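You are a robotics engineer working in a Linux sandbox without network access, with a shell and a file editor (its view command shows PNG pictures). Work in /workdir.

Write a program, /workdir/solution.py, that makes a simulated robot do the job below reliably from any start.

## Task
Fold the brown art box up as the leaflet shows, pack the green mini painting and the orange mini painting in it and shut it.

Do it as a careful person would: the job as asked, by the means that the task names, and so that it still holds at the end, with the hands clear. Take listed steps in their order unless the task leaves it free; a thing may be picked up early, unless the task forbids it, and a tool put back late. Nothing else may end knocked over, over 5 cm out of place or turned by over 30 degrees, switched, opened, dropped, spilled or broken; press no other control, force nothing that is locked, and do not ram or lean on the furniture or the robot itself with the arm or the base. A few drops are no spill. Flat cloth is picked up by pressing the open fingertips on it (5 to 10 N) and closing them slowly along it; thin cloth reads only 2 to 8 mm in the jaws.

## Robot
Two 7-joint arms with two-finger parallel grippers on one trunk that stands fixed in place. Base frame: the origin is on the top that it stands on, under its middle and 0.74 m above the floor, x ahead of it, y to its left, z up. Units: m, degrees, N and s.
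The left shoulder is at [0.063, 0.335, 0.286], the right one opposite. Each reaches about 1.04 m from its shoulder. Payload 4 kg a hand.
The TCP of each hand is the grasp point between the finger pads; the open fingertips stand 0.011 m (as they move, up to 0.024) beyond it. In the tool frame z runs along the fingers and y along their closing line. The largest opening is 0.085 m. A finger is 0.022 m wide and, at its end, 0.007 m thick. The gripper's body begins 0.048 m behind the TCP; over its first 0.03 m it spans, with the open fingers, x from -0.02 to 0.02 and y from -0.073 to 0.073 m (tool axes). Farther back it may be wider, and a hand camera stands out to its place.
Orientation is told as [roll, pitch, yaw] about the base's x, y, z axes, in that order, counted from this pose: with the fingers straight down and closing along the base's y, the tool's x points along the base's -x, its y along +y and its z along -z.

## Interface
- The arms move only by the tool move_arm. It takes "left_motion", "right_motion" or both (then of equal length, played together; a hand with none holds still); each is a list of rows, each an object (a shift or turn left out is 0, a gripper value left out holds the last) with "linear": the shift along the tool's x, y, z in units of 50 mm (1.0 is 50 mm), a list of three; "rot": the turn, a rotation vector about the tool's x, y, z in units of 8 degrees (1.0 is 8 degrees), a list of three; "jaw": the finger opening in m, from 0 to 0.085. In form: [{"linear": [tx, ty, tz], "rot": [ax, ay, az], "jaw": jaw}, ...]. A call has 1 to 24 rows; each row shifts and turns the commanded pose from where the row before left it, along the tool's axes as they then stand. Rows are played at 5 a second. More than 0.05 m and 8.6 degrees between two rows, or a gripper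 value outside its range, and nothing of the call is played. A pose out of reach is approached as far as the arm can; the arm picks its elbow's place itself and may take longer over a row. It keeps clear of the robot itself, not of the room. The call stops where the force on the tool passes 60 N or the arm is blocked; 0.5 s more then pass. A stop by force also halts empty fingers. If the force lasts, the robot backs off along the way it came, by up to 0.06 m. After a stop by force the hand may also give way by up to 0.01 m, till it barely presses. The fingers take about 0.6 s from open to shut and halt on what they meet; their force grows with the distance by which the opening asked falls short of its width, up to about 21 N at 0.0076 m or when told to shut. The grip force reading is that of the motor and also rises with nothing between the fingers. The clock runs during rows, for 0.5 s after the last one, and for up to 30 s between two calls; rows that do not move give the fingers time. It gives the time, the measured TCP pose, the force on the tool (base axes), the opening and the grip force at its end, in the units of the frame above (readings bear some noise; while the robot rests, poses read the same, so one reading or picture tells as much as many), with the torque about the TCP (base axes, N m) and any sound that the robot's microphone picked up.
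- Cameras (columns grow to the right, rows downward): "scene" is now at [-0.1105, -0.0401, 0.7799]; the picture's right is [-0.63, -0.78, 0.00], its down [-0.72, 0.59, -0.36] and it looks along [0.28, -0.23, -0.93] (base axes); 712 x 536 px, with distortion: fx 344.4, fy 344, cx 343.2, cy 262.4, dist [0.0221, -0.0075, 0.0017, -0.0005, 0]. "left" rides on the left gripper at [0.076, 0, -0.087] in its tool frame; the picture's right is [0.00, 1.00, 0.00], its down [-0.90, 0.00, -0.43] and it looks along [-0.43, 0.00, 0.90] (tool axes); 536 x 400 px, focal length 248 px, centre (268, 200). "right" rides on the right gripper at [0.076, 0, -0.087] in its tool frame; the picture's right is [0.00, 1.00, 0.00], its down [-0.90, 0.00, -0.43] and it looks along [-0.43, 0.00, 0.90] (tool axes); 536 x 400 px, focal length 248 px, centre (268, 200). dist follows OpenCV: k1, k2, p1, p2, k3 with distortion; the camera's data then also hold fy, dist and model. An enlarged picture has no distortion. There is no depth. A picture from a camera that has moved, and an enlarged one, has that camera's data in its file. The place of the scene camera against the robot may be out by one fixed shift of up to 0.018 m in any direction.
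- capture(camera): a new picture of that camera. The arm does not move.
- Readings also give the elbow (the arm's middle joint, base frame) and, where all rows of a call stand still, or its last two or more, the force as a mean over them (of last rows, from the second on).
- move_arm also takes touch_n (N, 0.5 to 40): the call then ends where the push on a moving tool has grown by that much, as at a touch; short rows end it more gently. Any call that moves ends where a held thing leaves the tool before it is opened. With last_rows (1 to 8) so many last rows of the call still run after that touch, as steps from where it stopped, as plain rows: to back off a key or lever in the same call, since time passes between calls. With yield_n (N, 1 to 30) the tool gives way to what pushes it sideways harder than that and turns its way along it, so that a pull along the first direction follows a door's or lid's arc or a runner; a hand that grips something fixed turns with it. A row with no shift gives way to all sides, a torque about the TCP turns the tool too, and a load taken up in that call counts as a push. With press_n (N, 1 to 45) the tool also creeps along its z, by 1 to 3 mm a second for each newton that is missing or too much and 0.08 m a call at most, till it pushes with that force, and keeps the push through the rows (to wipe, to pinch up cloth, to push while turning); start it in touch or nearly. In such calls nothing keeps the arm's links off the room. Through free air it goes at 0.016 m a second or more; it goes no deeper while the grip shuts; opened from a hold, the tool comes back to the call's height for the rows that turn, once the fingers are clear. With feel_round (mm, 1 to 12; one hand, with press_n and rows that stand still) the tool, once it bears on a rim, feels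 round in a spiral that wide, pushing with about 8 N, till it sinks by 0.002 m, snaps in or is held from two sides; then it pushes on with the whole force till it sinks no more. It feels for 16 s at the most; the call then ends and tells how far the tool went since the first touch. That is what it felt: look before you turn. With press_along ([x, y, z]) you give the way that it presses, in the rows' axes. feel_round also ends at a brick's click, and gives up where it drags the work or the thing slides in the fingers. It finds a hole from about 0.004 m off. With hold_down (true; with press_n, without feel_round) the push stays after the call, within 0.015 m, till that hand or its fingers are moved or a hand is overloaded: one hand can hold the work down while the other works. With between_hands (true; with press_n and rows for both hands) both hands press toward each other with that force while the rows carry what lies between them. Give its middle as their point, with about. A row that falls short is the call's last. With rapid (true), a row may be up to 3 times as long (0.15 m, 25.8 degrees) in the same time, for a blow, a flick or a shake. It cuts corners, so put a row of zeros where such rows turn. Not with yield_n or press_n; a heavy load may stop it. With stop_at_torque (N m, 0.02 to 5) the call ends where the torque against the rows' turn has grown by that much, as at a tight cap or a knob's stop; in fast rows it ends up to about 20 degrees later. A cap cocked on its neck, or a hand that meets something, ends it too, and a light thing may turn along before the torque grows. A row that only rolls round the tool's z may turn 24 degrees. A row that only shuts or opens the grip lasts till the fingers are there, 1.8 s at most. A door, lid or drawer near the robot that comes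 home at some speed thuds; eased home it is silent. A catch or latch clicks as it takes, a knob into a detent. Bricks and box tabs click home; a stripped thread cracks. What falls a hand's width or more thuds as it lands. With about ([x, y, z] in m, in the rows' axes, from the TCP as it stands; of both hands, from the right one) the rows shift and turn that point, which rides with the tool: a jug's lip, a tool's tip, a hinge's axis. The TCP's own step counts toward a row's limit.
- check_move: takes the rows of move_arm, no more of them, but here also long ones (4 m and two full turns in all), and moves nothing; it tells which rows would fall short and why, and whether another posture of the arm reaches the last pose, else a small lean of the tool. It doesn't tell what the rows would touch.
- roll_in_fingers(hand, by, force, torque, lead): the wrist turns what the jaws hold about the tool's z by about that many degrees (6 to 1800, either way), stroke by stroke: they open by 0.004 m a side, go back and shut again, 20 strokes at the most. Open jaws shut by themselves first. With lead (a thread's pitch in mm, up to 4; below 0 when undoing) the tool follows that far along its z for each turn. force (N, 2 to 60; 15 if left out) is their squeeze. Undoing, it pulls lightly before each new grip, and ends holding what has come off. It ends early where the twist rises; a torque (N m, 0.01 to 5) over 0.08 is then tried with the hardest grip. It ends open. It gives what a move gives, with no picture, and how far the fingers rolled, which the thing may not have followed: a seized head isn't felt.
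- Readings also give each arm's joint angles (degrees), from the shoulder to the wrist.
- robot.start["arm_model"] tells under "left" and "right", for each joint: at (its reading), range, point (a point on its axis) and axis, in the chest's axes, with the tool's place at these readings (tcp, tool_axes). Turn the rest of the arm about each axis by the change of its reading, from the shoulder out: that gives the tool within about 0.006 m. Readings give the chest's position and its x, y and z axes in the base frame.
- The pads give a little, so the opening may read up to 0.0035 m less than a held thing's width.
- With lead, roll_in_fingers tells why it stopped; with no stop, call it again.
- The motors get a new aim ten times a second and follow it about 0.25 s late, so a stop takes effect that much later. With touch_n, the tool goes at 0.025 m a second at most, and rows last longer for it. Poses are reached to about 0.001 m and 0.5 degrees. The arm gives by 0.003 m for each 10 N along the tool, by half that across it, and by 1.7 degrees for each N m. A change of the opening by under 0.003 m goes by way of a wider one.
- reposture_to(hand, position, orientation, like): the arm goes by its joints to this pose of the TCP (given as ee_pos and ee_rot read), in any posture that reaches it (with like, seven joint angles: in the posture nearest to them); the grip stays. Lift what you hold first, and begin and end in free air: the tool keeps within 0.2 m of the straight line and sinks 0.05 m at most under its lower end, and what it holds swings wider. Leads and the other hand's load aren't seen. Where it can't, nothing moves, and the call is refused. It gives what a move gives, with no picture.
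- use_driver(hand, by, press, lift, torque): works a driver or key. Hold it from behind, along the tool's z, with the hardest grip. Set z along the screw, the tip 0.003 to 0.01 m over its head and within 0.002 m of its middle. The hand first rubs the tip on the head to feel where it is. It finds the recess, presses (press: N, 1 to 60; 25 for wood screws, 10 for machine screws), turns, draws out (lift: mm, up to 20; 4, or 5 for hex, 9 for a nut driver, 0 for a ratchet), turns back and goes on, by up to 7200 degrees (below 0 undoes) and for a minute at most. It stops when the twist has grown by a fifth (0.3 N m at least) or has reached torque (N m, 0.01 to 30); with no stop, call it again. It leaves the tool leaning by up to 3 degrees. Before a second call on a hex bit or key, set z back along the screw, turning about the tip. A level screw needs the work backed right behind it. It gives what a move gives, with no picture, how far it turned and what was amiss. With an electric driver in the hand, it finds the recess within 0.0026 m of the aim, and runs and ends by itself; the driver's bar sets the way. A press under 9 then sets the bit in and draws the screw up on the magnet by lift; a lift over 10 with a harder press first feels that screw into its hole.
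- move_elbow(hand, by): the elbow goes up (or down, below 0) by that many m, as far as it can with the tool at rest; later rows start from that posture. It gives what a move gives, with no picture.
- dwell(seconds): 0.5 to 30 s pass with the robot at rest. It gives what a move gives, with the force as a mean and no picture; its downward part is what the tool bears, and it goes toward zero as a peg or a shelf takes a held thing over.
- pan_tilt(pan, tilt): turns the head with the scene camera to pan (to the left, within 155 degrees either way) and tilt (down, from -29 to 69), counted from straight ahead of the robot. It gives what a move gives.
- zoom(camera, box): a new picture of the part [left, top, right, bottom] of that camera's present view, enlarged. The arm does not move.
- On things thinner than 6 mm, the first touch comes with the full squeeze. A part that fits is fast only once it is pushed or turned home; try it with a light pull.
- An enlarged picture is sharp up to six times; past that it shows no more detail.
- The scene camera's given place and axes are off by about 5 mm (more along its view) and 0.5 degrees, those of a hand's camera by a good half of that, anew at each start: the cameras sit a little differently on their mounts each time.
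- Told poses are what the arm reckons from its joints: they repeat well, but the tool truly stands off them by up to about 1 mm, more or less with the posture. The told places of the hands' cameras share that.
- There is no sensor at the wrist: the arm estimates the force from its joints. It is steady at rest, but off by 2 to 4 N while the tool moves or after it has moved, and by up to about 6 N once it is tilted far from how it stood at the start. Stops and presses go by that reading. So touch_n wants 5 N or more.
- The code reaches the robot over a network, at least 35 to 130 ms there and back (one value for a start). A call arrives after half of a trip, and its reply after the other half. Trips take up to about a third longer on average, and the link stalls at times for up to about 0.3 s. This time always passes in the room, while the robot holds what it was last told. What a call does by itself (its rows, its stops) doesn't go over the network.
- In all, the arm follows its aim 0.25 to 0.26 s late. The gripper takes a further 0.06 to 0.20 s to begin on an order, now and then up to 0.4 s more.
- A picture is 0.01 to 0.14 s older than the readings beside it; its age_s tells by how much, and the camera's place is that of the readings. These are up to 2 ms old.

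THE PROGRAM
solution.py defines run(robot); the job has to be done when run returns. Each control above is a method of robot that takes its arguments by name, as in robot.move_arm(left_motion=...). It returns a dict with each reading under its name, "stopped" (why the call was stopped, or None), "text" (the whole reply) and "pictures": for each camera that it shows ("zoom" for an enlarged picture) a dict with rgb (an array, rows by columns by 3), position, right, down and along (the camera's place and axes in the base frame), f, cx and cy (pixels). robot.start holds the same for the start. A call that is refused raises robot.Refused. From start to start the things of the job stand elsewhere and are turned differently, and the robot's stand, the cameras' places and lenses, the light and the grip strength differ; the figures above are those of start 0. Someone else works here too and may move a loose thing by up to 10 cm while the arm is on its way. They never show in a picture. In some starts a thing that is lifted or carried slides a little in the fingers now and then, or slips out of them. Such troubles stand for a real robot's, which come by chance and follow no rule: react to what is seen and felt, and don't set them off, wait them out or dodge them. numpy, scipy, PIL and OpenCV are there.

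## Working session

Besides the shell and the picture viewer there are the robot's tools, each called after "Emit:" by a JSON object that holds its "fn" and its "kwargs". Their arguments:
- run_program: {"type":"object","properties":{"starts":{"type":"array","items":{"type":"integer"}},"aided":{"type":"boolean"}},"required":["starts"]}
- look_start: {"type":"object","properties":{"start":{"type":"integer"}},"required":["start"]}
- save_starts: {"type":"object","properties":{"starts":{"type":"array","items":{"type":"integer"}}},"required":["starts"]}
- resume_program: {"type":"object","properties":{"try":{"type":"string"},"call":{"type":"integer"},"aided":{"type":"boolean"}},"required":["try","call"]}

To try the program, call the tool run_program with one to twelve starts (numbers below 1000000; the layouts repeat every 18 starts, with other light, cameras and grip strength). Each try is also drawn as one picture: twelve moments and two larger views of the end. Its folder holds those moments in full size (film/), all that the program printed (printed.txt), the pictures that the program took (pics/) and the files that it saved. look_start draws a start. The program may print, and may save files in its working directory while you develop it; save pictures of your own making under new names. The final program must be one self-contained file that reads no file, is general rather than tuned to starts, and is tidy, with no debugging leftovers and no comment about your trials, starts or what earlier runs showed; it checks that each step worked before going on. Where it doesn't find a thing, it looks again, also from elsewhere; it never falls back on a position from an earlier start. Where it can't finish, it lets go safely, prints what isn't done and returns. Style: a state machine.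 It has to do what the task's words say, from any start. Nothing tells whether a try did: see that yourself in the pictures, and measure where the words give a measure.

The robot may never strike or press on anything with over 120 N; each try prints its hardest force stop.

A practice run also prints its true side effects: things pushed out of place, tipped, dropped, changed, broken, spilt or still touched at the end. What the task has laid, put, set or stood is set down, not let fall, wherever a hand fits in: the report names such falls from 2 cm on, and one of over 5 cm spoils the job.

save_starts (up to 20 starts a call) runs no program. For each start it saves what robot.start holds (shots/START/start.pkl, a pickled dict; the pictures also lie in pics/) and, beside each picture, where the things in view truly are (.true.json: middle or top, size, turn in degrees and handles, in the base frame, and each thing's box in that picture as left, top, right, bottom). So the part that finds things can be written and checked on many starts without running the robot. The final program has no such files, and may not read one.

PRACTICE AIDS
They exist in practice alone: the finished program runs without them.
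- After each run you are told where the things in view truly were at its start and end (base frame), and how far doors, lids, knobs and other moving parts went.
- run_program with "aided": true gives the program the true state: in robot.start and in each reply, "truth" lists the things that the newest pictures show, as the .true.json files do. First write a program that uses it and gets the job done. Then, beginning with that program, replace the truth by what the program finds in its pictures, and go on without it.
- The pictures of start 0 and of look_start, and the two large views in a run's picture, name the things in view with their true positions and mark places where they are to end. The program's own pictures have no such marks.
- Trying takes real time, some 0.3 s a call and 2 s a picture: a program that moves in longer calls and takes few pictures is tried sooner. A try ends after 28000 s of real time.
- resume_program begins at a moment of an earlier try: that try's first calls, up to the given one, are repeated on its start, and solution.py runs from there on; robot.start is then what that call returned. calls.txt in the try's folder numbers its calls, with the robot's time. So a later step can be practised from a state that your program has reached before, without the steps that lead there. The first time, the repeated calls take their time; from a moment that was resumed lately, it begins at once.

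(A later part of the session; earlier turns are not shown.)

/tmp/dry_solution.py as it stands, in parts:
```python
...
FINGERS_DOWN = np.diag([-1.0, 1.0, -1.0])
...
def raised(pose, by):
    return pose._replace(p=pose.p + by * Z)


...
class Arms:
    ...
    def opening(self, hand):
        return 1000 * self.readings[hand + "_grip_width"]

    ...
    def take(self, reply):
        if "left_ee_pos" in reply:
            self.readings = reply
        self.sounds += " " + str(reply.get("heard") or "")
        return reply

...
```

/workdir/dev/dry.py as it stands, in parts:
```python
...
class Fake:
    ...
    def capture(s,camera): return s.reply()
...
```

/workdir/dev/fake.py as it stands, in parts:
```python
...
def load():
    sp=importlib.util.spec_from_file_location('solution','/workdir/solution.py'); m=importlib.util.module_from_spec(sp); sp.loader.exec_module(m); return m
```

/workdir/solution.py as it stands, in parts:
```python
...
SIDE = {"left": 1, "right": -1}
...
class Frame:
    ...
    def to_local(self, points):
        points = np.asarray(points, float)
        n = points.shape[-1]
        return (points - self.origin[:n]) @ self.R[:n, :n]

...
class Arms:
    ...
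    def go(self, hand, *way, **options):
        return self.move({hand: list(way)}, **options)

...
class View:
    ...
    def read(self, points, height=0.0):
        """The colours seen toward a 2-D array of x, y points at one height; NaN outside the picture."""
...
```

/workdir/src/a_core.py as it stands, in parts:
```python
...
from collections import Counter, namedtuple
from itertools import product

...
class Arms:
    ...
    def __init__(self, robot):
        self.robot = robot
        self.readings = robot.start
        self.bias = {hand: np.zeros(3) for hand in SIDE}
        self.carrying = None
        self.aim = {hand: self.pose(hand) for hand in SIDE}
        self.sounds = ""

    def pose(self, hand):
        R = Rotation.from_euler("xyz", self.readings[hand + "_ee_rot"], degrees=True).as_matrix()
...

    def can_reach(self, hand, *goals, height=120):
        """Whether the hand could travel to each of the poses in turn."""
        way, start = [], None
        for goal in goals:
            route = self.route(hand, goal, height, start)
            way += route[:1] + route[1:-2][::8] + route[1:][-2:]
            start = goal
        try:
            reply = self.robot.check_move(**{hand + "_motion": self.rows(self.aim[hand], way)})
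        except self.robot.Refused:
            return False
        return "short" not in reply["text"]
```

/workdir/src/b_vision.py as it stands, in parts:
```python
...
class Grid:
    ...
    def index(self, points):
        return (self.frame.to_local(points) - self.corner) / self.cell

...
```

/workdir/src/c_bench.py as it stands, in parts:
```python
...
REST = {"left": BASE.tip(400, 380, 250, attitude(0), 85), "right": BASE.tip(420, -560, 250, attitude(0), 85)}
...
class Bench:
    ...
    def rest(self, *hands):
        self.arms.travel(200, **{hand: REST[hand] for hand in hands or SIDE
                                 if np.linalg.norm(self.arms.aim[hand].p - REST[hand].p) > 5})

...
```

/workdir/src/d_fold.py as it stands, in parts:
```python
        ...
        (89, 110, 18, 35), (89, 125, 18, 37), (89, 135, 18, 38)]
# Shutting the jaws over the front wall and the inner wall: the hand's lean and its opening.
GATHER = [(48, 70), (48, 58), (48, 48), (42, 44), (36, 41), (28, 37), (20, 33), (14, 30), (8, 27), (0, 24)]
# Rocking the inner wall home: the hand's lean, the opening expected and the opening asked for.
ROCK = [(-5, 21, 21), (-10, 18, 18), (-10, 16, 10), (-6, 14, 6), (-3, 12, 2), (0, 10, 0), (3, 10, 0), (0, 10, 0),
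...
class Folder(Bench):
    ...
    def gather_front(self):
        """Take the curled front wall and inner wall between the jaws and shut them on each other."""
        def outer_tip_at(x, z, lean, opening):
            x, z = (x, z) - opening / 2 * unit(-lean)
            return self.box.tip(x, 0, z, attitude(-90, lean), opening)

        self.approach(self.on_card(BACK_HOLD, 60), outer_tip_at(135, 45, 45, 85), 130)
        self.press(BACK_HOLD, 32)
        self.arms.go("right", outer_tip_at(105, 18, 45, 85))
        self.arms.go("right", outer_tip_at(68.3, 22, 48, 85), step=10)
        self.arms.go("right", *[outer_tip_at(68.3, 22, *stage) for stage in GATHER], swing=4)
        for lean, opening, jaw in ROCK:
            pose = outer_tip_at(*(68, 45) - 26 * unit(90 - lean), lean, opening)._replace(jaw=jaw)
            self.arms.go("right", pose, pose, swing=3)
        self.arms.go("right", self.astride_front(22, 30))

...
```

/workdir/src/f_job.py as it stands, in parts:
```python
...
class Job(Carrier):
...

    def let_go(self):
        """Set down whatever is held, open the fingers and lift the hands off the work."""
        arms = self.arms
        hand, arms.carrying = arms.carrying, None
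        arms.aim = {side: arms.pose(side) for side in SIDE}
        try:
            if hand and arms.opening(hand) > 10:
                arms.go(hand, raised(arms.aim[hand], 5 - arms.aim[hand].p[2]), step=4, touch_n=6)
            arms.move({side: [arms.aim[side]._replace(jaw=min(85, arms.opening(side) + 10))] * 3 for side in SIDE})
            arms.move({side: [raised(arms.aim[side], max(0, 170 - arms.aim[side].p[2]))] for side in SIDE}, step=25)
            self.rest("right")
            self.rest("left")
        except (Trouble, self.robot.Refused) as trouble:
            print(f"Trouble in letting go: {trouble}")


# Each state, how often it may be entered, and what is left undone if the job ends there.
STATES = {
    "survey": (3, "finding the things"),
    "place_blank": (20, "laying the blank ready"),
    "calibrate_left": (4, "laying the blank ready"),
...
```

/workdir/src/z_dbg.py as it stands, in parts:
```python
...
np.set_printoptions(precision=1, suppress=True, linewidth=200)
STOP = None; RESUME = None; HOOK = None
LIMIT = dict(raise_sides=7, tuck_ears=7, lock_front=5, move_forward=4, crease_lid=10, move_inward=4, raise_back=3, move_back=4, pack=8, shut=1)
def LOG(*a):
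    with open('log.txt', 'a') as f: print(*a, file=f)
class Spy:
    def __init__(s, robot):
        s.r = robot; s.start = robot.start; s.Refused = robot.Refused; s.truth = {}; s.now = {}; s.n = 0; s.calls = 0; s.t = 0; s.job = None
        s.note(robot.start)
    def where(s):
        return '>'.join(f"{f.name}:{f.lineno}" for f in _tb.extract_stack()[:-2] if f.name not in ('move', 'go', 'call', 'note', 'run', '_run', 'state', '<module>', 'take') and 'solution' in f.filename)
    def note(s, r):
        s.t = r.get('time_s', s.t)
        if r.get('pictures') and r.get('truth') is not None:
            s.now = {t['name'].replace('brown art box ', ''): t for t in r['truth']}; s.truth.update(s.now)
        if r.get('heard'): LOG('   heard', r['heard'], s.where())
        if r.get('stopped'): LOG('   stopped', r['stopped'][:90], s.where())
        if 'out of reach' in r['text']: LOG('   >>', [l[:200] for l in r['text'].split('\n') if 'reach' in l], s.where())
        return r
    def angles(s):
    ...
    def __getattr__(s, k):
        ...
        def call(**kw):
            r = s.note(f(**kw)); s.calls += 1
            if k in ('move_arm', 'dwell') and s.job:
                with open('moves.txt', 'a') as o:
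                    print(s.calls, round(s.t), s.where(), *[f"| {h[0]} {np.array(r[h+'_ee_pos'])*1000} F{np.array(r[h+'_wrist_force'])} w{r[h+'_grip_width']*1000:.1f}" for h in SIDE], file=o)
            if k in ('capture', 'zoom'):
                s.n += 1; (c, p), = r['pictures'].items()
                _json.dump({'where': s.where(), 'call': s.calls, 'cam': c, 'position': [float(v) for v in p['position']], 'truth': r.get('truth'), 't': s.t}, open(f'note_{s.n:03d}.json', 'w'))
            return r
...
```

```bash
cd /workdir; cut -c1-250 runs/043_start2/log.txt; grep lock_front runs/043_start2/moves.txt | head -45 | sed 's/lock_front:[0-9]*>//' | cut -c1-220; ls runs/043_start2/pics | tr '\n' ' '
```

```text
tuck_ears call 0 t 193
   saw 326.4,-117.6,2.4 right front ear=-27 right back ear=-28 | true rbe=-25 rfe=-25 rs=88 lbe=-18 lfe=-18 ls=86 box 326,-118,2 t0 g(259,-344,8,-37,t0) o(178,122,8,5,t0)
tuck_ears call 14 t 232
   saw 326.4,-117.8,2.1 right front ear=87 right back ear=89 | true rbe=92 rfe=88 rs=89 lbe=-18 lfe=-18 ls=86 box 327,-119,2 t0 g(259,-344,8,-37,t0) o(178,122,8,5,t0)
tuck_ears call 19 t 242
   saw 326.6,-118.0,2.1 left front ear=-19 left back ear=-21 | true rbe=92 rfe=88 rs=89 lbe=-18 lfe=-18 ls=86 box 327,-119,2 t0 g(259,-344,8,-37,t0) o(178,122,8,5,t0)
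tuck_ears call 33 t 282
   saw 327.0,-118.0,2.1 left front ear=89 left back ear=90 | true rbe=92 rfe=88 rs=89 lbe=89 lfe=89 ls=86 box 327,-119,2 t0 g(259,-344,8,-37,t0) o(178,122,8,5,t0)
tuck_ears call 37 t 290
lock_front call 37 t 290
   saw 326.8,-117.9,2.1 front wall=0 | true rbe=92 rfe=88 rs=89 lbe=89 lfe=89 ls=86 box 327,-119,2 t0 g(259,-344,8,-37,t0) o(178,122,8,5,t0)
lock_front call 51 t 321
   saw 325.2,-120.4,1.9 front wall=50 | true fw=51 iw=2 rbe=92 rfe=88 rs=89 lbe=89 lfe=89 ls=87 wt=56 box 325,-122,2 t0 g(259,-344,8,-37,t0) o(178,122,8,5,t0)
   TROUBLE Trouble('the front wall was not felt between the fingers')
lock_front call 81 t 374
   saw 319.5,-122.9,1.9 front wall=48 | true fw=51 iw=61 rbe=92 rfe=88 rs=89 lbe=89 lfe=87 ls=87 wt=25 box 320,-124,2 t0 g(259,-344,8,-37,t0) o(178,122,8,5,t0)
   stopped stopped in row 3 (right hand): the held thing left the tool; the commanded pose is now the lock_front:1295>gather_front:846
lock_front call 111 t 422
   saw 320.2,-126.1,1.9 front wall=43 | true fw=48 iw=70 rbe=91 rfe=88 rs=89 lbe=89 lfe=88 ls=87 wt=35 box 321,-127,2 t0 g(259,-344,8,-37,t0) o(178,122,8,5,t0)
   TROUBLE Trouble('the front wall was not felt between the fingers')
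lock_front call 142 t 479
   saw 313.9,-129.5,2.3 front wall=47 | true fw=52 iw=69 rbe=91 rfe=88 rs=89 lbe=88 lfe=89 ls=87 wt=24 box 314,-130,2 t0 g(259,-344,8,-37,t0) o(178,122,8,5,t0)
   stopped stopped in row 17 (right hand): the held thing left the tool; the commanded pose is now th lock_front:1295>gather_front:843
lock_front call 172 t 527
end t 527
38 291 inspect:1493>inspect:646>look_down:610>travel:235 | l [340.9 142.1 174.4] F[ 1.4  0.2 -0.4] w0.0 | r [ 327.4 -108.6  230. ] F[ 1.2  0.1 -0.8] w85.1
40 296 curl_front:821>approach:722>stand_by:620>travel:235 | l [341.2 142.4 174.4] F[ 1.5 -1.4  0. ] w0.0 | r [ 419.4 -319.2  172.8] F[-0.2  0.2 -0.3] w0.0
41 297 curl_front:821>approach:722>stand_by:620>travel:240 | l [341.2 142.2 174.2] F[ 1.7 -1.1 -0.2] w0.0 | r [ 419.8 -317.7  174.2] F[ 0.3  0.  -0.4] w0.0
42 300 curl_front:821>approach:723>travel:235 | l [ 276.8 -119.6   89.5] F[ 1.1 -1.7 -0.8] w0.0 | r [ 419.7 -317.8  174.1] F[0.3 0.1 0. ] w0.0
43 303 curl_front:821>approach:724>travel:235 | l [ 277.1 -119.3   89.9] F[ 1.5 -1.9 -1.3] w0.0 | r [ 523.1 -124.9   61.3] F[ 0.3 -1.3  2. ] w0.0
44 303 curl_front:821>approach:724>travel:240 | l [ 277.  -119.6   89.9] F[ 1.7 -2.  -1.2] w0.0 | r [ 522.3 -125.9   58.5] F[ 0.5 -0.9  2.3] w0.0
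45 305 curl_front:822>press:728 | l [ 276.6 -119.4   28.7] F[-1.   4.8 21.1] w0.0 | r [ 522.6 -125.9   58.9] F[ 0.5 -1.   2. ] w0.0
46 306 curl_front:823 | l [ 276.7 -119.5   28.7] F[-0.7  4.6 21.4] w0.0 | r [ 522.4 -125.8   -1.5] F[-0.5  0.5  0.7] w0.0
47 307 curl_front:824 | l [ 274.7 -120.7   28.7] F[-4.9  4.4 22. ] w0.0 | r [ 490.8 -129.    -2.8] F[11.   0.   0.9] w0.0
48 313 curl_front:825 | l [ 275.  -121.1   28.7] F[-4.2  4.  20.9] w0.0 | r [ 397.3 -130.7   94.8] F[ 4.7 -0.5  1.1] w0.0
49 315 curl_front:825 | l [ 275.  -121.2   28.7] F[-4.3  3.6 21. ] w0.0 | r [ 381.5 -130.6   66.1] F[ 0.8 -0.6 14.9] w0.0
50 318 curl_front:826>wait:155 | l [ 275.  -121.2   28.7] F[-4.2  3.3 20.7] w0.0 | r [ 381.5 -130.6   65.8] F[ 0.6 -0.8 14.7] w0.0
51 321 curl_front:827 | l [ 274.8 -121.4   28.7] F[-4.   3.5 20.6] w0.0 | r [ 415.6 -114.9  142.6] F[-0.3  1.1 -0.4] w0.0
52 323 inspect:1493>inspect:644>withdraw:627>stand_by:620>travel:235 | l [ 275.  -121.6   28.6] F[-3.9  4.2 20.8] w0.0 | r [ 418.8 -318.9  173.4] F[-0.3  0.9 -1.2] w0.0
53 327 inspect:1493>inspect:644>withdraw:627>stand_by:620>travel:235 | l [341.2 142.6 175. ] F[ 0.7 -1.2 -0.5] w0.0 | r [ 419.2 -318.4  173.4] F[-0.8  0.8 -0.4] w0.0
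54 330 inspect:1493>inspect:646>look_down:610>travel:235 | l [341.4 142.  174.5] F[ 0.1 -0.9 -0.5] w0.0 | r [ 326.3 -107.9  230.4] F[1.2 0.2 0.6] w85.1
56 332 gather_front:839>approach:722>stand_by:620>travel:235 | l [341.7 139.6 174.6] F[ 1.1 -1.   0.7] w0.0 | r [ 419.  -321.5  173.6] F[-0.3 -0.3  0.3] w0.0
57 335 gather_front:839>approach:723>travel:235 | l [ 275.1 -122.4   89.6] F[ 0.8 -0.2 -0.5] w0.0 | r [ 419.2 -320.4  173.4] F[-0.5 -0.3  1. ] w0.0
58 337 gather_front:839>approach:724>travel:235 | l [ 275.5 -122.1   90. ] F[ 1.  -0.7 -1.1] w0.0 | r [ 437.4 -116.2   81.6] F[ 0.7 -0.2  0.6] w84.7
59 339 gather_front:840>press:728 | l [ 276.2 -121.3   28.6] F[ 0.   5.1 20.2] w0.0 | r [ 437.4 -116.4   82.4] F[ 0.3 -0.7  1.1] w84.7
60 340 gather_front:841 | l [ 276.2 -121.4   28.6] F[ 0.2  5.3 20.3] w0.0 | r [ 408.  -117.7   55.9] F[-0.4 -1.4  0.7] w84.7
61 341 gather_front:842 | l [ 276.2 -121.5   28.6] F[ 0.2  5.1 19.8] w0.0 | r [ 374.7 -118.8   61.1] F[ 4.9 -2.2  0.3] w85.1
62 345 gather_front:843 | l [ 271.8 -123.9   29. ] F[-6.6  3.6 21.4] w0.0 | r [ 381.2 -119.4   46.7] F[ 3.2 -1.4  6.1] w40.3
63 347 gather_front:846 | l [ 272.1 -123.9   28.6] F[-6.2  3.2 20.6] w0.0 | r [ 381.4 -119.    42.1] F[ 0.7 -1.6  6. ] w41.1
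64 348 gather_front:846 | l [ 272.5 -124.    28.9] F[-5.   2.1 20.3] w0.0 | r [ 381.1 -119.2   41. ] F[-2.4 -0.5  3.4] w41.4
65 349 gather_front:846 | l [ 273.3 -124.1   28.6] F[-4.6  1.8 19.7] w0.0 | r [ 381.3 -119.1   40.5] F[-3.7  0.3  3.4] w41.4
66 350 gather_front:846 | l [ 274.2 -124.4   28.6] F[-3.1  2.  19. ] w0.0 | r [ 384.9 -119.1   40.5] F[-1.4 -1.4  0.2] w41.4
67 351 gather_front:846 | l [ 274.3 -124.5   28.6] F[-2.9  1.6 19.1] w0.0 | r [ 387.  -119.1   41.1] F[-0.3 -2.   0. ] w41.4
68 352 gather_front:846 | l [ 274.4 -124.4   28.6] F[-2.5  1.8 18.9] w0.0 | r [ 388.1 -119.1   41.5] F[ 1.  -2.4 -0.6] w41.4
69 353 gather_front:846 | l [ 274.5 -124.4   28.6] F[-2.6  1.8 18.6] w0.0 | r [ 388.8 -118.8   42.3] F[ 0.7 -2.8  0.5] w41.4
70 354 gather_front:846 | l [ 274.5 -124.4   28.6] F[-2.6  1.7 18.6] w0.0 | r [ 387.7 -118.8   41.7] F[ 0.9 -1.9  0.4] w41.4
71 355 gather_front:846 | l [ 274.6 -124.4   28.6] F[-2.4  1.5 18.6] w0.0 | r [ 388.  -118.8   40.9] F[ 0.7 -2.8 -0.2] w41.4
72 356 gather_front:846 | l [ 274.7 -124.4   28.6] F[-2.3  1.5 18.4] w0.0 | r [ 387.8 -119.    41.7] F[ 1.7 -2.6 -0.4] w41.4
73 357 gather_front:847 | l [ 274.7 -124.4   28.7] F[-2.1  1.8 18.5] w0.0 | r [ 387.8 -119.    42.5] F[ 2.  -2.7 -0.7] w41.4
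74 358 click_tabs:852 | l [ 274.8 -124.4   28.8] F[-2.1  1.7 18.3] w0.0 | r [ 387.8 -119.    42.5] F[ 2.  -2.8 -0.8] w41.4
75 359 click_tabs:853>pinch_front:864 | l [ 274.8 -124.4   28.9] F[-2.4  2.  18.8] w0.0 | r [ 387.4 -118.9   43.7] F[ 2.2 -2.8 -0.7] w41.4
82 377 inspect:1493>inspect:646>look_down:610>travel:235 | l [400.8 379.1 261.3] F[ 2.8 -1.6  1.2] w85.1 | r [ 323.9 -109.8  232.3] F[ 0.8  0.2 -0.2] w85.1
84 383 gather_front:839>approach:722>stand_by:620>travel:235 | l [340.3 136.2 172.7] F[ 0.8 -0.7  0.1] w0.0 | r [ 419.  -322.7  174.5] F[-0.1  0.6 -0.3] w0.0
85 386 gather_front:839>approach:723>travel:235 | l [ 269.4 -125.4   88.1] F[ 1.5 -1.1 -2.1] w0.0 | r [ 418.9 -322.7  174.4] F[-0.4  0.5  0.1] w0.0
86 388 gather_front:839>approach:724>travel:235 | l [ 269.4 -125.    87.7] F[ 1.2  0.2 -0.1] w0.0 | r [ 431.2 -119.1   83.2] F[-0.3 -1.3  0. ] w84.7
87 390 gather_front:840>press:728 | l [ 269.6 -124.8   28.5] F[-1.9  4.8 23.5] w0.0 | r [ 431.3 -119.1   83.6] F[-0.4 -1.1 -0.1] w84.7
88 391 gather_front:841 | l [ 269.6 -124.9   28.5] F[-2.   4.9 23.3] w0.0 | r [ 401.  -119.1   57.3] F[ 1.2 -1.8  0.3] w84.7
89 392 gather_front:842 | l [ 269.7 -125.    28.5] F[-1.8  4.4 23.1] w0.0 | r [ 367.8 -121.4   62.6] F[ 4.5 -2.5  1.8] w85.1
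90 396 gather_front:843 | l [ 268.7 -126.3   28.7] F[-4.6  5.  23.8] w0.0 | r [ 375.  -120.5   45.8] F[3.5 1.1 0.7] w24.4
91 397 gather_front:846 | l [ 267.9 -126.4   29.3] F[-1.2  0.   2.4] w0.0 | r [ 376.  -121.    44.8] F[0.4 0.5 0.3] w21.1
123_right.json 123_right.png 125_right.json 125_right.png 146_right.json 146_right.png 148_right.json 148_right.png 167_right.json 167_right.png 169_right.json 169_right.png 187_right.json 187_right.png 218_right.json 218_right.png 253_right.json 253_right.png 283_right.json 283_right.png 
```

```bash
cd /workdir; for r in 024 026 030 031; do echo "=== $r"; sed -n '/^def run/,$p' runs/${r}_start10/solution.py | cut -c1-220 | head -70; done
```

```text
=== 024
def run(robot):
    g=Rig(robot); B=Frame([0.315,-0.121],-1)
    raise_side(g,B,1)
    g.go('right',lift(g,'right',0.09))
    raise_side(g,B,-1)
    if g.truth: B=tframe(g)
    fold_ear(g,B,-1,1); fold_ear(g,B,-1,-1)
    g.go('left',lift(g,'left',0.1),([0.32,0.03,0.1],g.cmd['left'][1]))
    g.go('right',holder(B,-1,z=70),holder(B,-1)); g.go('right',holder(B,-1,n=24),step=0.004)
    fold_ear(g,B,1,-1); fold_ear(g,B,1,1)
    unhold(g,'right')
    R=B.ori(0,35,0)
    g.move(right=[at(B,(120,-40,90),B.ori(0,20,0)),at(B,(180,-15,40),R),at(B,(180,-15,-20),R)],left=[at(B,(0,60,80),B.ori(45)),back_holder(B,z=70),back_holder(B)])
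    g.go('left',back_holder(B,n=32),step=0.004)
    g.go('right',curl_pose(B,-16,0,35,26),step=0.015)
    S=CURL
    for a,b in((0,7),(7,10),(10,11),(11,12),(12,13),(13,14)):
        g.go('right',*[curl_pose(B,*s) for s in S[a:b]],step=0.008); g.show(S[b-1],['right']); look(g,'right')
    wait(g,3)
    g.go('right',*[curl_pose(B,*s) for s in S[::-1][1:6]],at(B,(80,0,120),B.ori(0,20,0)),step=0.012); look(g,'right')
=== 026
def run(robot):
    g=Rig(robot); B=Frame([0.314,-0.123],-2)
    unhold(g,'left')
    g.move(left=[at(B,(-30,60,90),B.ori(a)) for a in(0,-90,-170)]+[back_holder(B,z=70),back_holder(B)],right=[at(B,(150,0,110),B.ori(-90,20,0),85),straddle(B,135,45,45,85)])
    g.go('left',back_holder(B,n=32),step=0.004)
    g.go('right',straddle(B,105,18,45,85))
    g.go('right',straddle(B,68.3,22,48,85),step=0.01)
    g.go('right',*[straddle(B,68.3,22,*s) for s in[(48,70),(48,58),(48,48),(42,44),(36,41),(28,37),(20,33),(14,30),(8,27),(0,24)]],ang=4); g.show(); look(g,'right')
    for S in([(-5,21),(-10,18)],[(-10,16,10)],[(-6,14,6)],[(-3,12,2)],[(0,10,0)],[(3,10,0)],[(0,10,0)],[(-3,10,4)],[(0,10,6)]):
        g.go('right',*[rock(B,*s) for s in S],ang=3); g.show(S[-1],['right']); look(g,'right')
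    g.go('right',straddle(B,76,22,0,30)); look(g,'right')
    g.go('right',straddle(B,76,80,0,30)); look(g,'right')
=== 030
def run(robot):
    g=Rig(robot); B=Frame([0.315,-0.123],-2)
    g.go('left',back_holder(B,n=25),step=0.004)
    P=lambda z,w,lean=0,x=63.2,j=None:at(B,(x,0,z),B.ori(-90,lean,0),w)[:2]+((w if j is None else j)/1000,)
    g.go('right',P(70,30),P(22,30)); g.go('right',P(22,9,j=0)); g.show('grip'); look(g,'right')
    for z in(19,16,13,10):
        g.go('right',P(z,9,j=0),step=0.003); g.show(z,['right']); look(g,'right')
    g.go('right',P(10,9,j=25)); g.go('right',P(70,25)); look(g,'right'); wait(g,10); look(g,'right')
=== 031
def run(robot):
    g=Rig(robot); B=Frame([0.315,-0.123],-2)
    R=B.ori(-90)
    g.go('right',at(B,(62,0,70),R)); g.go('right',at(B,(62,0,50),R))
    g.go('right',at(B,(62,0,37),R),step=0.003); g.show('top',['right']); look(g,'right')
    g.go('right',at(B,(62,0,70),R)); look(g,'right')
    unhold(g,'left'); g.go('left',*[at(B,(-80,110,90),B.ori(a)) for a in(-90,0,80)])
    B2=Frame([0.36,-0.10],0); shift_box(g,B,B2); look(g,'right'); B=tframe(g) if g.truth else B2
    fold_flat(g,B,'left',(-175,72.3),90,34.7,('right',presser(B,-160,-35,-45,25,-35)),over=153)
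    g.go('right',lift(g,'right',0.09))
    fold_flat(g,B,'right',(-168,-72.3),-90,34.7,('left',presser(B,-175,36,80,17,80)),tilt=-22,over=155)
    g.go('left',lift(g,'left',0.09))
    g.go('left',*[at(B,(-230,60,90),B.ori(a)) for a in(0,-90,-175)])
    fold_flat(g,B,'left',(-232,0),180,36,('right',presser(B,-140,0,0,22,0)),over=160)
    g.go('right',lift(g,'right',0.09))
    raise_lid(g,B)
```

```bash
cd /workdir; tail -25 runs/024_start10/printed.txt | cut -c1-220; echo; cut -c1-220 runs/026_start10/printed.txt | head -40; grep -n "def straddle" -A8 dev/lib1.py; grep -n "def curl_pose" -A10 dev/lib1.py;  grep -n "def rock" -A6 dev/lib1.py; grep -n "^CURL" dev/lib1.py
```

```text
ear | r e=[0.7 0.4 0.2] da=0.4 F=[0.0, 2.1, 1.1] w=0.0168
 ANG lbe=-23.2 lfe=150.4 ls=90.4 rbe=-18.4 rfe=-18.4 rs=86.7 ([0.315, -0.121, 0.002], 88.0, 0)
rest ANG lbe=-23.2 lfe=86.0 ls=88.2 rbe=-18.4 rfe=-18.4 rs=86.7 ([0.315, -0.121, 0.002], 88.0, 0)
ear | r e=[ 1.1 -0.   0.7] da=0.3 F=[-0.1, 0.9, 1.0] w=0.0168
 ANG lbe=155.7 lfe=85.9 ls=89.1 rbe=-18.4 rfe=-18.4 rs=86.7 ([0.314, -0.121, 0.002], 88.0, 0)
rest ANG lbe=89.0 lfe=85.9 ls=88.4 rbe=-18.4 rfe=-18.4 rs=86.6 ([0.315, -0.121, 0.002], 88.0, 0)
ear | l e=[ 0.2 -1.   0.6] da=0.1 F=[-1.9, 0.1, 0.5] w=0.0139
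 ANG lbe=88.9 lfe=85.9 ls=88.4 rbe=156.4 rfe=-18.4 rs=88.9 ([0.314, -0.121, 0.002], 88.0, 0)
rest ANG lbe=88.9 lfe=85.9 ls=88.4 rbe=91.1 rfe=-18.4 rs=84.0 ([0.314, -0.121, 0.002], 88.0, 0)
ear | l e=[ 0.2 -0.6  1. ] da=0.3 F=[-1.0, 1.4, 1.1] w=0.0165
 ANG lbe=88.9 lfe=85.9 ls=88.4 rbe=91.1 rfe=152.0 rs=86.5 ([0.314, -0.121, 0.002], 88.0, 0)
rest ANG lbe=88.9 lfe=85.9 ls=88.3 rbe=91.1 rfe=88.6 rs=86.1 ([0.314, -0.121, 0.002], 88.0, 0)
(88, 15, 25, 26) | r e=[-0.1  0.2  0.2] da=0.3 F=[1.7, -0.5, 1.5] w=0.0
 ANG fw=89.1 iw=5.4 lbe=88.9 lfe=89.5 ls=87.6 rbe=91.0 rfe=89.5 rs=86.1 wt=6.3 ([0.314, -0.122, 0.002], 88.0, 0)
(89, 75, 18, 29) | r e=[0.2 0.4 1.5] da=0.2 F=[3.1, -1.1, 2.6] w=0.0
 ANG fw=90.7 iw=12.5 lbe=88.9 lfe=90.2 ls=87.6 rbe=91.0 rfe=92.9 rs=86.1 wt=56.3 ([0.314, -0.122, 0.001], 88.0, 0)
(89, 95, 18, 32) | r e=[2.  0.4 2.8] da=0.2 F=[4.5, -1.1, 6.4] w=0.0
 ANG fw=90.7 iw=11.9 lbe=88.9 lfe=90.2 ls=88.2 rbe=91.0 rfe=94.0 rs=87.3 wt=72.6 ([0.314, -0.122, 0.001], 88.0, 0)
(89, 110, 18, 35) | r e=[1.1 0.4 2.4] da=0.2 F=[2.9, -1.4, 6.4] w=0.0
 ANG fw=90.6 iw=11.5 lbe=88.9 lfe=90.1 ls=89.3 rbe=91.0 rfe=93.8 rs=89.4 wt=91.2 ([0.314, -0.122, 0.001], 88.0, 0)
(89, 125, 18, 37) | r e=[0.1 1.  1.9] da=0.2 F=[0.8, -1.9, 7.8] w=0.0
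 ANG fw=90.7 iw=21.1 lbe=88.9 lfe=90.1 ls=90.0 rbe=91.0 rfe=93.1 rs=90.5 wt=98.2 ([0.314, -0.122, 0.001], 88.0, 0)
(89, 135, 18, 38) | r e=[-0.9  0.9  1.7] da=0.3 F=[-0.7, -2.7, 6.7] w=0.0
 ANG fw=90.7 iw=31.4 lbe=88.9 lfe=90.1 ls=90.0 rbe=91.0 rfe=92.4 rs=90.5 wt=98.5 ([0.314, -0.122, 0.001], 88.0, 0)
 ANG fw=52.0 iw=15.0 lbe=88.8 lfe=85.9 ls=88.4 rbe=91.0 rfe=88.6 rs=87.3 wt=55.9 ([0.314, -0.123, 0.002], 88.0, 0)

  >>> stopped in row 17 (right hand) the held thing left the tool; the commanded pose is now the measured one
STOPPED stopped in row 17 (right hand): the held thing left the tool; the commanded pose is now the measured one
 | l e=[ 0.3 -0.7 10.7] da=0.5 F=[-2.5, 0.1, 4.3] w=0.0 | r e=[0.5 0.7 0.3] da=0.2 F=[0.8, -1.8, 2.4] w=0.0261
 ANG fw=89.2 iw=47.1 lbe=88.8 lfe=89.5 ls=89.9 rbe=91.0 rfe=89.5 rs=89.9 wt=96.4 ([0.315, -0.123, 0.002], 88.0, 0)
(-10, 18) | r e=[-2.1  0.8  3.5] da=1.0 F=[-4.2, -1.2, 12.2] w=0.0232
 ANG fw=89.7 iw=58.6 lbe=88.8 lfe=89.6 ls=90.0 rbe=91.0 rfe=89.6 rs=90.0 wt=97.4 ([0.315, -0.123, 0.002], 88.0, 0)
(-10, 16, 10) | r e=[-2.6  0.8  3.3] da=1.1 F=[-5.0, -1.0, 13.0] w=0.0232
 ANG fw=89.8 iw=59.9 lbe=88.8 lfe=89.6 ls=90.0 rbe=91.0 rfe=89.6 rs=90.0 wt=96.4 ([0.315, -0.123, 0.002], 88.0, 0)
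(-6, 14, 6) | r e=[-1.6  0.8  3.4] da=0.9 F=[-2.0, 0.0, 10.5] w=0.0191
 ANG fw=90.3 iw=76.6 lbe=88.8 lfe=89.8 ls=89.7 rbe=91.0 rfe=89.8 rs=88.9 wt=84.5 ([0.315, -0.123, 0.002], 88.0, 0)
(-3, 12, 2) | r e=[-1.4  0.8  3. ] da=0.4 F=[-2.1, -0.8, 10.0] w=0.0177
 ANG fw=90.1 iw=80.0 lbe=88.8 lfe=89.6 ls=89.2 rbe=91.0 rfe=89.6 rs=88.8 wt=82.5 ([0.315, -0.123, 0.002], 88.0, 0)
(0, 10, 0) | r e=[0.1 0.9 2.9] da=0.5 F=[-1.2, -3.3, 9.6] w=0.0157
 ANG fw=88.4 iw=83.7 lbe=88.8 lfe=89.5 ls=88.9 rbe=91.0 rfe=89.5 rs=88.5 wt=81.8 ([0.315, -0.123, 0.002], 88.0, 0)
(3, 10, 0) | r e=[1.7 0.6 3. ] da=0.4 F=[1.1, -1.6, 7.7] w=0.0139
 ANG fw=88.7 iw=92.2 lbe=88.8 lfe=89.5 ls=88.9 rbe=91.0 rfe=89.5 rs=88.5 wt=76.5 ([0.315, -0.123, 0.002], 88.0, 0)
(0, 10, 0) | r e=[0.4 0.8 3. ] da=0.4 F=[0.5, -2.1, 10.3] w=0.0139
 ANG fw=89.1 iw=93.5 lbe=88.8 lfe=89.5 ls=88.9 rbe=91.0 rfe=89.5 rs=88.5 wt=75.4 ([0.315, -0.123, 0.002], 88.0, 0)
(-3, 10, 4) | r e=[-1.   0.9  3.4] da=1.0 F=[-1.7, -1.8, 9.9] w=0.0136
 ANG fw=90.6 iw=99.7 lbe=88.8 lfe=90.0 ls=88.9 rbe=91.0 rfe=90.3 rs=88.3 wt=71.0 ([0.315, -0.123, 0.002], 88.0, 0)
(0, 10, 6) | r e=[1.4 1.  3.2] da=0.3 F=[1.2, 0.1, 9.7] w=0.0104
 ANG fw=89.7 iw=107.7 lbe=88.8 lfe=89.6 ls=88.8 rbe=91.0 rfe=89.6 rs=88.1 wt=69.9 ([0.315, -0.123, 0.002], 88.0, 0)
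 ANG fw=89.6 iw=107.7 lbe=88.8 lfe=89.6 ls=88.8 rbe=91.0 rfe=89.6 rs=88.1 wt=69.9 ([0.315, -0.123, 0.002], 88.0, 0)
 ANG fw=89.6 iw=107.6 lbe=88.8 lfe=89.6 ls=88.8 rbe=91.0 rfe=89.6 rs=88.1 wt=69.9 ([0.315, -0.123, 0.002], 88.0, 0)
64:def straddle(B,ox,oz,lean,w):
65-    "the outer finger's tip edge at ox, oz"
66-    R=B.ori(-90,lean,0)
67-    return at(B,(ox-w/2*cs(lean)[0],0,oz+w/2*cs(lean)[1]),R,w)
68-def rock(B,lean,w,jaw=None,depth=26,dz=0):
69-    "the outer pad on the front wall's top corner"
70-    p,R,_=straddle(B,68-depth*cs(lean)[1],45+dz-depth*cs(lean)[0],lean,w)
71-    return (p,R,(w if jaw is None else jaw)/1000)
72-def fold_flat(g,B,h,hinge,az,L,hold,over=150,extra=3,tilt=0):
52:def curl_pose(B,t1,beta,lean,r=32):
53-    H3=chain(t1,beta)[1]; n=dir2(t1+beta-90)
54-    q=H3+r*dir2(t1+beta)+n*(1.5+11*abs(n@dir2(-lean)))
55-    return at(B,(q[0],-15,q[1]),B.ori(0,lean,0))
56-def unhold(g,h,z=0.1):
57-    g.go(h,lift(g,h,z)); g.sync(h)
58-def resume_held(g,h,d):
59-    p,R=g.meas(h); g.cmd[h]=(p-np.array([0,0,d]),R)
60-def back_holder(B,n=0,z=None): return holder(B,1,x=-40,y=0,z=z,cam=180,lean=26,toward=180,n=n)
61-
62-CURL=[(0,0,35,26),(15,5,35,26),(30,10,35,26),(45,12,35,26),(60,12,33,26),(75,12,30,26),(88,15,25,26),(89,35,22,26),(89,55,20,27),(89,75,18,29),(89,95,18,32),(89,110,18,35),(89,125,18,37),(89,135,18,38)]
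68:def rock(B,lean,w,jaw=None,depth=26,dz=0):
69-    "the outer pad on the front wall's top corner"
70-    p,R,_=straddle(B,68-depth*cs(lean)[1],45+dz-depth*cs(lean)[0],lean,w)
71-    return (p,R,(w if jaw is None else jaw)/1000)
72-def fold_flat(g,B,h,hinge,az,L,hold,over=150,extra=3,tilt=0):
73-    "hinge: x,y; az: the flap's outward direction; hold: (hand, f(n,z))"
74-    F=Frame(B.p(*hinge,0),B.yaw+az); o,hp=hold
62:CURL=[(0,0,35,26),(15,5,35,26),(30,10,35,26),(45,12,35,26),(60,12,33,26),(75,12,30,26),(88,15,25,26),(89,35,22,26),(89,55,20,27),(89,75,18,29),(89,95,18,32),(89,110,18,35),(89,125,18,37),(89,135,18,38)]
```

```bash
cd /workdir; wc -l runs/043_start2/calls.txt; sed -n '95,98p;132,135p;146,149p' runs/043_start2/calls.txt; ls runs/043_start2/*.pkl
cat > dev/mk.sh <<'E'
#!/bin/bash
# usage: dev/mk.sh [STOP|-] [state pickle] [hook file] : build the debug version
cd /workdir; cat src/[a-f]_*.py src/z_dbg.py > solution.py
[ -n "$1" ] && [ "$1" != - ] && echo "STOP='$1'" >> solution.py
[ -n "$2" ] && echo "RESUME='$(base64 -w0 $2)'" >> solution.py && echo "CALL0=$((10#$(basename $2 .pkl | cut -d_ -f2)))" >> solution.py
[ -n "$3" ] && cat $3 >> solution.py
python3 -m py_compile solution.py
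E
python3 - <<'E'
def sub(f,a,b):
    s=open(f).read(); assert s.count(a)==1,(f,a,s.count(a)); open(f,'w').write(s.replace(a,b))
sub('/workdir/src/z_dbg.py','s.calls = 0;','s.calls = CALL0;')
sub('/workdir/src/z_dbg.py','HOOK = None\n','HOOK = None; CALL0 = 0; WATCH = {}\n')
sub('/workdir/src/z_dbg.py',"            if k in ('capture', 'zoom'):","""                w = s.where().split('>')
                cam = [c for n, c in WATCH.items() if any(x.startswith(n + ':') for x in w[-2:]) and not w[-1].startswith(('travel', 'approach'))]
                if cam:
                    s.note(s.r.capture(camera=cam[0])); s.calls += 1
                    LOG('     @', s.calls, w[-1], *[f"{h[0]} {s.job.box.to_local(np.array(r[h+'_ee_pos'])*1000)} F{np.array(r[h+'_wrist_force'])} w{r[h+'_grip_width']*1000:.1f}" for h in SIDE if h in cam or cam[0] == 'scene'], s.angles())
            if k in ('capture', 'zoom'):""")
sub('/workdir/src/d_fold.py','GATHER = [(48, 70), (48, 58), (48, 48), (42, 44), (36, 41), (28, 37), (20, 33), (14, 30), (8, 27), (0, 24)]','GATHER = [(62, 58), (57, 48), (50, 44), (42, 41), (34, 38), (26, 35), (18, 31), (9, 27), (0, 24)]')
sub('/workdir/src/d_fold.py','''        self.arms.go("right", outer_tip_at(105, 18, 45, 85))
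        self.arms.go("right", outer_tip_at(68.3, 22, 48, 85), step=10)
        self.arms.go("right", *[outer_tip_at(68.3, 22, *stage) for stage in GATHER], swing=4)
''','''        self.arms.go("right", outer_tip_at(105, 18, 58, 85))
        self.arms.go("right", outer_tip_at(68.3, 22, 62, 85), step=10)
        for stage in GATHER:
            self.arms.go("right", *[outer_tip_at(68.3, 22, *stage)] * 2, swing=4.5)
''')
sub('/workdir/src/d_fold.py','outer_tip_at(135, 45, 45, 85), 130)','outer_tip_at(135, 45, 58, 85), 130)')
E
cp runs/043_start2/state_0037.pkl /tmp/state_0133.pkl
cat > /tmp/h.py <<'E'
WATCH={'curl_front':'right','gather_front':'right','click_tabs':'right'}
LIMIT['lock_front']=3
E
dev/mk.sh move_forward /tmp/state_0133.pkl /tmp/h.py
```

```text
268 runs/043_start2/calls.txt
95 193.0 s move_arm
96 193.1 s capture
97 198.3 s move_arm
98 198.5 s capture
132 289.7 s move_arm
133 289.9 s capture
134 290.9 s move_arm
135 291.1 s capture
146 318.4 s dwell
147 321.2 s move_arm
148 323.2 s move_arm
149 326.6 s move_arm
runs/043_start2/state_0000.pkl
runs/043_start2/state_0014.pkl
runs/043_start2/state_0019.pkl
runs/043_start2/state_0033.pkl
runs/043_start2/state_0037.pkl
runs/043_start2/state_0051.pkl
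runs/043_start2/state_0081.pkl
runs/043_start2/state_0111.pkl
runs/043_start2/state_0142.pkl
runs/043_start2/state_0172.pkl
```

Emit:
{"fn": "resume_program", "kwargs": {"try": "043_start2", "call": 133, "aided": true}}

```text
start 2: the program ran to its end; ended at 344 s after 31 calls; force stops 0; side effects: none; picture: runs/044_start2/film.png
truly, at the start (base frame, m): brown art box middle [0.233, -0.123, 0.002], turned 120.0 degrees; green mini painting middle [0.259, -0.344, 0.008], turned 53.0 degrees; brown art box inside top [0.231, -0.124, 0.003], turned 120.0 degrees; orange mini painting middle [0.178, 0.122, 0.008], turned 95.0 degrees; brown art box inner wall middle [0.351, -0.054, 0.002], turned to 0.0 degrees (shut 90.0, open 0.0); brown art box wall top middle [0.33, -0.066, 0.002], turned to -0.0 degrees (shut 90.0, open 0.0); brown art box front wall middle [0.309, -0.079, 0.002], turned to -0.0 degrees (shut 90.0, open 0.0); brown art box left front ear middle [0.36, -0.162, 0.002], turned to -0.0 degrees (shut 90.0, open 0.0); brown art box right front ear middle [0.261, 0.007, 0.002], turned to -0.0 degrees (shut 90.0, open 0.0); brown art box left side middle [0.282, -0.208, 0.002], turned to 0.0 degrees (shut 90.0, open 0.0); brown art box right side middle [0.183, -0.038, 0.002], turned to 0.0 degrees (shut 90.0, open 0.0); brown art box back wall middle [0.156, -0.168, 0.002], turned to -0.0 degrees (shut 90.0, open 0.0); brown art box left back ear middle [0.206, -0.252, 0.002], turned to 0.0 degrees (shut 90.0, open 0.0); brown art box right back ear middle [0.108, -0.083, 0.002], turned to 0.0 degrees (shut 90.0, open 0.0); brown art box lid middle [0.085, -0.21, 0.002], turned to -0.0 degrees (shut 90.0, open 0.0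); brown art box left lid wing middle [0.127, -0.287, 0.002], turned to 0.0 degrees (shut 90.0, open 0.0)
truly, at the end (base frame, m): brown art box middle [0.326, -0.122, 0.002], turned 92.0 degrees; green mini painting middle [0.259, -0.344, 0.008], turned 53.0 degrees; orange mini painting middle [0.178, 0.122, 0.008], turned 95.0 degrees; brown art box inner wall middle [0.411, -0.119, 0.062], turned to 1.5 degrees (shut 90.0, open 0.0); brown art box wall top middle [0.418, -0.119, 0.038], turned to 55.5 degrees (shut 90.0, open 0.0); brown art box right back ear middle [0.261, -0.07, 0.024], turned to 88.7 degrees (shut 90.0, open 0.0); brown art box left back ear middle [0.265, -0.176, 0.023], turned to 91.6 degrees (shut 90.0, open 0.0); brown art box back wall middle [0.238, -0.124, 0.002], turned to 0.1 degrees (shut 90.0, open 0.0); brown art box front wall middle [0.406, -0.119, 0.018], turned to 51.3 degrees (shut 90.0, open 0.0); brown art box right side middle [0.324, -0.044, 0.023], turned to 87.0 degrees (shut 90.0, open 0.0); brown art box left side middle [0.328, -0.199, 0.023], turned to 88.7 degrees (shut 90.0, open 0.0); brown art box left front ear middle [0.391, -0.17, 0.024], turned to 88.3 degrees (shut 90.0, open 0.0); brown art box right front ear middle [0.388, -0.069, 0.024], turned to 88.8 degrees (shut 90.0, open 0.0); brown art box lid middle [0.155, -0.127, 0.002], turned to -0.2 degrees (shut 90.0, open 0.0); brown art box right lid wing middle [0.149, -0.039, 0.002], turned to 0.0 degrees (shut 90.0, open 0.0); brown art box left lid wing middle [0.155, -0.215, 0.002], turned to 0.1 degrees (shut 90.0, open 0.0)
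truly, parts that move: brown art box inner wall turns from 90 (shut) to 0 (open) degrees: 0 at the start, 0 to 12.4 on the way, 1.5 at the end; brown art box wall top turns from 90 (shut) to 0 (open) degrees: -0 at the start, -0 to 98.6 on the way, 55.5 at the end; brown art box front wall turns from 90 (shut) to 0 (open) degrees: -0 at the start, -0 to 90.7 on the way, 51.3 at the end; brown art box left front ear turns from 90 (shut) to 0 (open) degrees: -0 at the start, -25 to 152 on the way, 88.3 at the end; brown art box right front ear turns from 90 (shut) to 0 (open) degrees: -0 at the start, -18.4 to 152.9 on the way, 88.8 at the end; brown art box left side turns from 90 (shut) to 0 (open) degrees: 0 at the start, 0 to 90.2 on the way, 88.7 at the end; brown art box right side turns from 90 (shut) to 0 (open) degrees: 0 at the start, 0 to 90.7 on the way, 87 at the end; brown art box back wall turns from 90 (shut) to 0 (open) degrees: -0 at the start, -0 to 0.3 on the way, 0.1 at the end
Trouble in lock_front: a move stopped: out of reach
Trouble in letting go: a move stopped: out of reach
Trouble in lock_front: a move stopped: out of reach
Trouble in letting go: a move stopped: out of reach
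stopped at move_forward
```

```bash
cd /workdir; cat > dev/lg.sh <<'E'
#!/bin/bash
# last run's log, without the ears and paintings unless asked
d=${1:-$(ls -d /workdir/runs/* | tail -1)}; echo $d
sed -E "s/${2:- (rbe|rfe|lbe|lfe|ls|rs)=-?[0-9]+| [go]\([^)]*\)}//g; s/the commanded pose is now[a-z ]*//" $d/log.txt | cut -c1-200
E
chmod +x dev/lg.sh; dev/lg.sh
```

```text
/workdir/runs/044_start2
lock_front call 133 t 290
   saw 326.7,-118.0,2.1 front wall=0 | true box 327,-119,2 t0
     @ 140 press:728 r [195.6 -15.5  60.1] F[-0.6 -0.8  2. ] w0.0 box 327,-120,2 t0
     @ 142 curl_front:823 r [195.9 -16.2  -0.3] F[-0.5  0.1  1.7] w0.0 box 327,-120,2 t0
     @ 144 curl_front:824 r [164.8 -17.4  -1.4] F[11.3  0.8  0.6] w0.0 fw=3 wt=1 box 325,-121,2 t0
     @ 146 curl_front:825 r [ 69.9 -15.8  95.8] F[ 3.6  0.6 -0.2] w0.0 fw=91 iw=12 wt=16 box 326,-122,2 t0
     @ 148 curl_front:825 r [ 54.7 -15.7  66.6] F[ 2.4 -1.  12.5] w0.0 fw=91 iw=12 wt=98 box 326,-122,2 t0
     @ 150 wait:155 r [ 54.5 -15.7  66.2] F[ 2.  -1.1 12.5] w0.0 fw=91 iw=12 wt=99 box 326,-122,2 t0
     @ 152 curl_front:827 r [ 88.5  -0.9 143. ] F[-0.4  0.4 -0.2] w0.0 fw=51 iw=2 wt=56 box 326,-122,2 t0
lock_front call 152 t 321
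   saw 325.5,-120.5,1.9 front wall=52 | true fw=51 iw=2 wt=56 box 326,-122,2 t0
   >> ['right hand out of reach, approached as far as the arm can: row 9 (row 9: joint 6 at its end (1 is at the shoulder); short by 0.01 m and 2.0 degrees)'] lock_front:1296>gather_front:839>approach
   TROUBLE Trouble('a move stopped: out of reach')
   >> ['right hand out of reach, approached as far as the arm can: row 1 (row 1: joint 6 at its end (1 is at the shoulder); short by 0.014 m and 0.0 degrees)'] let_go:1395
lock_front call 161 t 341
   >> ['right hand out of reach, approached as far as the arm can: row 1 (row 1: joint 6 at its end (1 is at the shoulder); short by 0.027 m and 1.0 degrees)'] lock_front:1290>inspect:1499>inspect:644
   TROUBLE Trouble('a move stopped: out of reach')
   >> ['right hand out of reach, approached as far as the arm can: row 1 (row 1: joint 6 at its end (1 is at the shoulder); short by 0.006 m and 1.0 degrees)'] let_go:1395
lock_front call 164 t 344
end t 344
```

```bash
cd /workdir; cat > dev/ed.py <<'E'
def sub(f,a,b):
    f='/workdir/src/'+[x for x in __import__('os').listdir('/workdir/src') if x.startswith(f+'_')][0]
    s=open(f).read(); assert s.count(a)==1,(f,a,s.count(a)); open(f,'w').write(s.replace(a,b))
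def between(f,a,b,new):
    f='/workdir/src/'+[x for x in __import__('os').listdir('/workdir/src') if x.startswith(f+'_')][0]
    s=open(f).read(); i=s.index(a); j=s.index(b,i+1); open(f,'w').write(s[:i]+new+s[j:])
E
python3 - <<'E'
exec(open('/workdir/dev/ed.py').read())
between('d','# Shutting the jaws over','# Rocking','''# Shutting the jaws over the front wall and the inner wall: the outer fingertip's height, the lean and the opening.
GATHER = [(40, 47, 60), (40, 47, 44), (31, 47, 45), (22, 47, 46), (22, 40, 42), (22, 32, 38), (22, 24, 34),
          (22, 16, 31), (22, 8, 27), (22, 0, 24)]
''')
sub('d','''        self.arms.go("right", outer_tip_at(105, 18, 58, 85))
        self.arms.go("right", outer_tip_at(68.3, 22, 62, 85), step=10)
        for stage in GATHER:
            self.arms.go("right", *[outer_tip_at(68.3, 22, *stage)] * 2, swing=4.5)
''','''        self.arms.go("right", outer_tip_at(105, 18, 45, 85))
        self.arms.go("right", outer_tip_at(80, 30, 47, 85), outer_tip_at(68.3, 40, 47, 85), step=10)
        for stage in GATHER:
            self.arms.go("right", *[outer_tip_at(68.3, *stage)] * 2, swing=4.5)
''')
sub('d','outer_tip_at(135, 45, 58, 85), 130)','outer_tip_at(135, 45, 45, 85), 130)')
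between('f','    def let_go','# Each state','''    def let_go(self):
        """Set down whatever is held, open the fingers and take the hands off the work."""
        arms = self.arms
        carrier, arms.carrying = arms.carrying, None
        arms.aim = {hand: arms.pose(hand) for hand in SIDE}
        for hand in ("right", "left"):
            with suppress(Trouble):
                if hand == carrier and arms.opening(hand) > 10:
                    arms.go(hand, raised(arms.aim[hand], 5 - arms.aim[hand].p[2]), step=4, touch_n=6)
            with suppress(Trouble):
                arms.go(hand, *[arms.aim[hand]._replace(jaw=min(85, arms.opening(hand) + 10))] * 3)
                arms.go(hand, raised(arms.aim[hand], max(0, 170 - arms.aim[hand].p[2])), step=25)
        for hand in ("right", "left"):
            try:
                self.rest(hand)
            except (Trouble, self.robot.Refused):
                arms.reposture(hand, REST[hand])


''')
sub('a','from itertools import product','from contextlib import suppress\nfrom itertools import product')
sub('a','''    def can_reach(self''','''    def reposture(self, hand, goal):
        """Go to a pose by the joints, which frees an arm that stands at a joint's end."""
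        angles = Rotation.from_matrix(goal.R @ FINGERS_DOWN).as_euler("xyz", degrees=True)
        with suppress(self.robot.Refused):
            self.take(self.robot.reposture_to(hand=hand, position=(goal.p / 1000).tolist(), orientation=angles.tolist(),
                                              like=self.rest_joints[hand]))
        self.aim = {side: self.pose(side) for side in SIDE}

    def can_reach(self''')
sub('a','''        self.sounds = ""

    def pose''','''        self.rest_joints = {hand: list(self.readings[hand + "_joint angles"]) for hand in SIDE}
        self.sounds = ""

    def pose''')
E
cat > /tmp/h.py <<'E'
WATCH={'gather_front':'right','click_tabs':'right'}
LIMIT['lock_front']=3
E
dev/mk.sh move_forward runs/044_start2/state_0152.pkl /tmp/h.py; for s in 0 1 2 3 4 5; do python3 -c "
import pickle,numpy as np;d=pickle.load(open('shots/$s/start.pkl','rb'));print(d['left_joint angles'],d['right_joint angles'])"; done
```

```text
[28.8, 41.2, -13.9, 50.2, 9.1, 89.4, 140.6] [-17.7, 26.2, 24.5, 86.5, -11.2, 69.7, -136.1]
[31.9, 41.8, -8.3, 49.9, 5.5, 88.7, 141.8] [15.5, 35.0, 51.0, 79.1, -27.1, 78.5, -144.4]
[47.4, 29.3, -6.3, 80.9, 3.3, 70.0, 126.0] [24.2, 18.6, 57.8, 99.7, -16.8, 70.8, -142.0]
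[52.6, 23.3, 8.4, 85.7, -3.5, 71.2, 136.2] [-20.8, 23.3, 25.3, 78.6, -9.9, 80.2, -134.1]
[36.4, 26.4, -19.8, 79.7, 8.9, 75.5, 123.5] [-5.8, 25.2, 34.0, 90.0, -14.7, 69.4, -137.5]
[35.3, 46.3, -9.5, 35.9, 7.0, 98.1, 139.1] [28.3, 12.8, 57.8, 92.8, -11.1, 80.4, -149.4]
```

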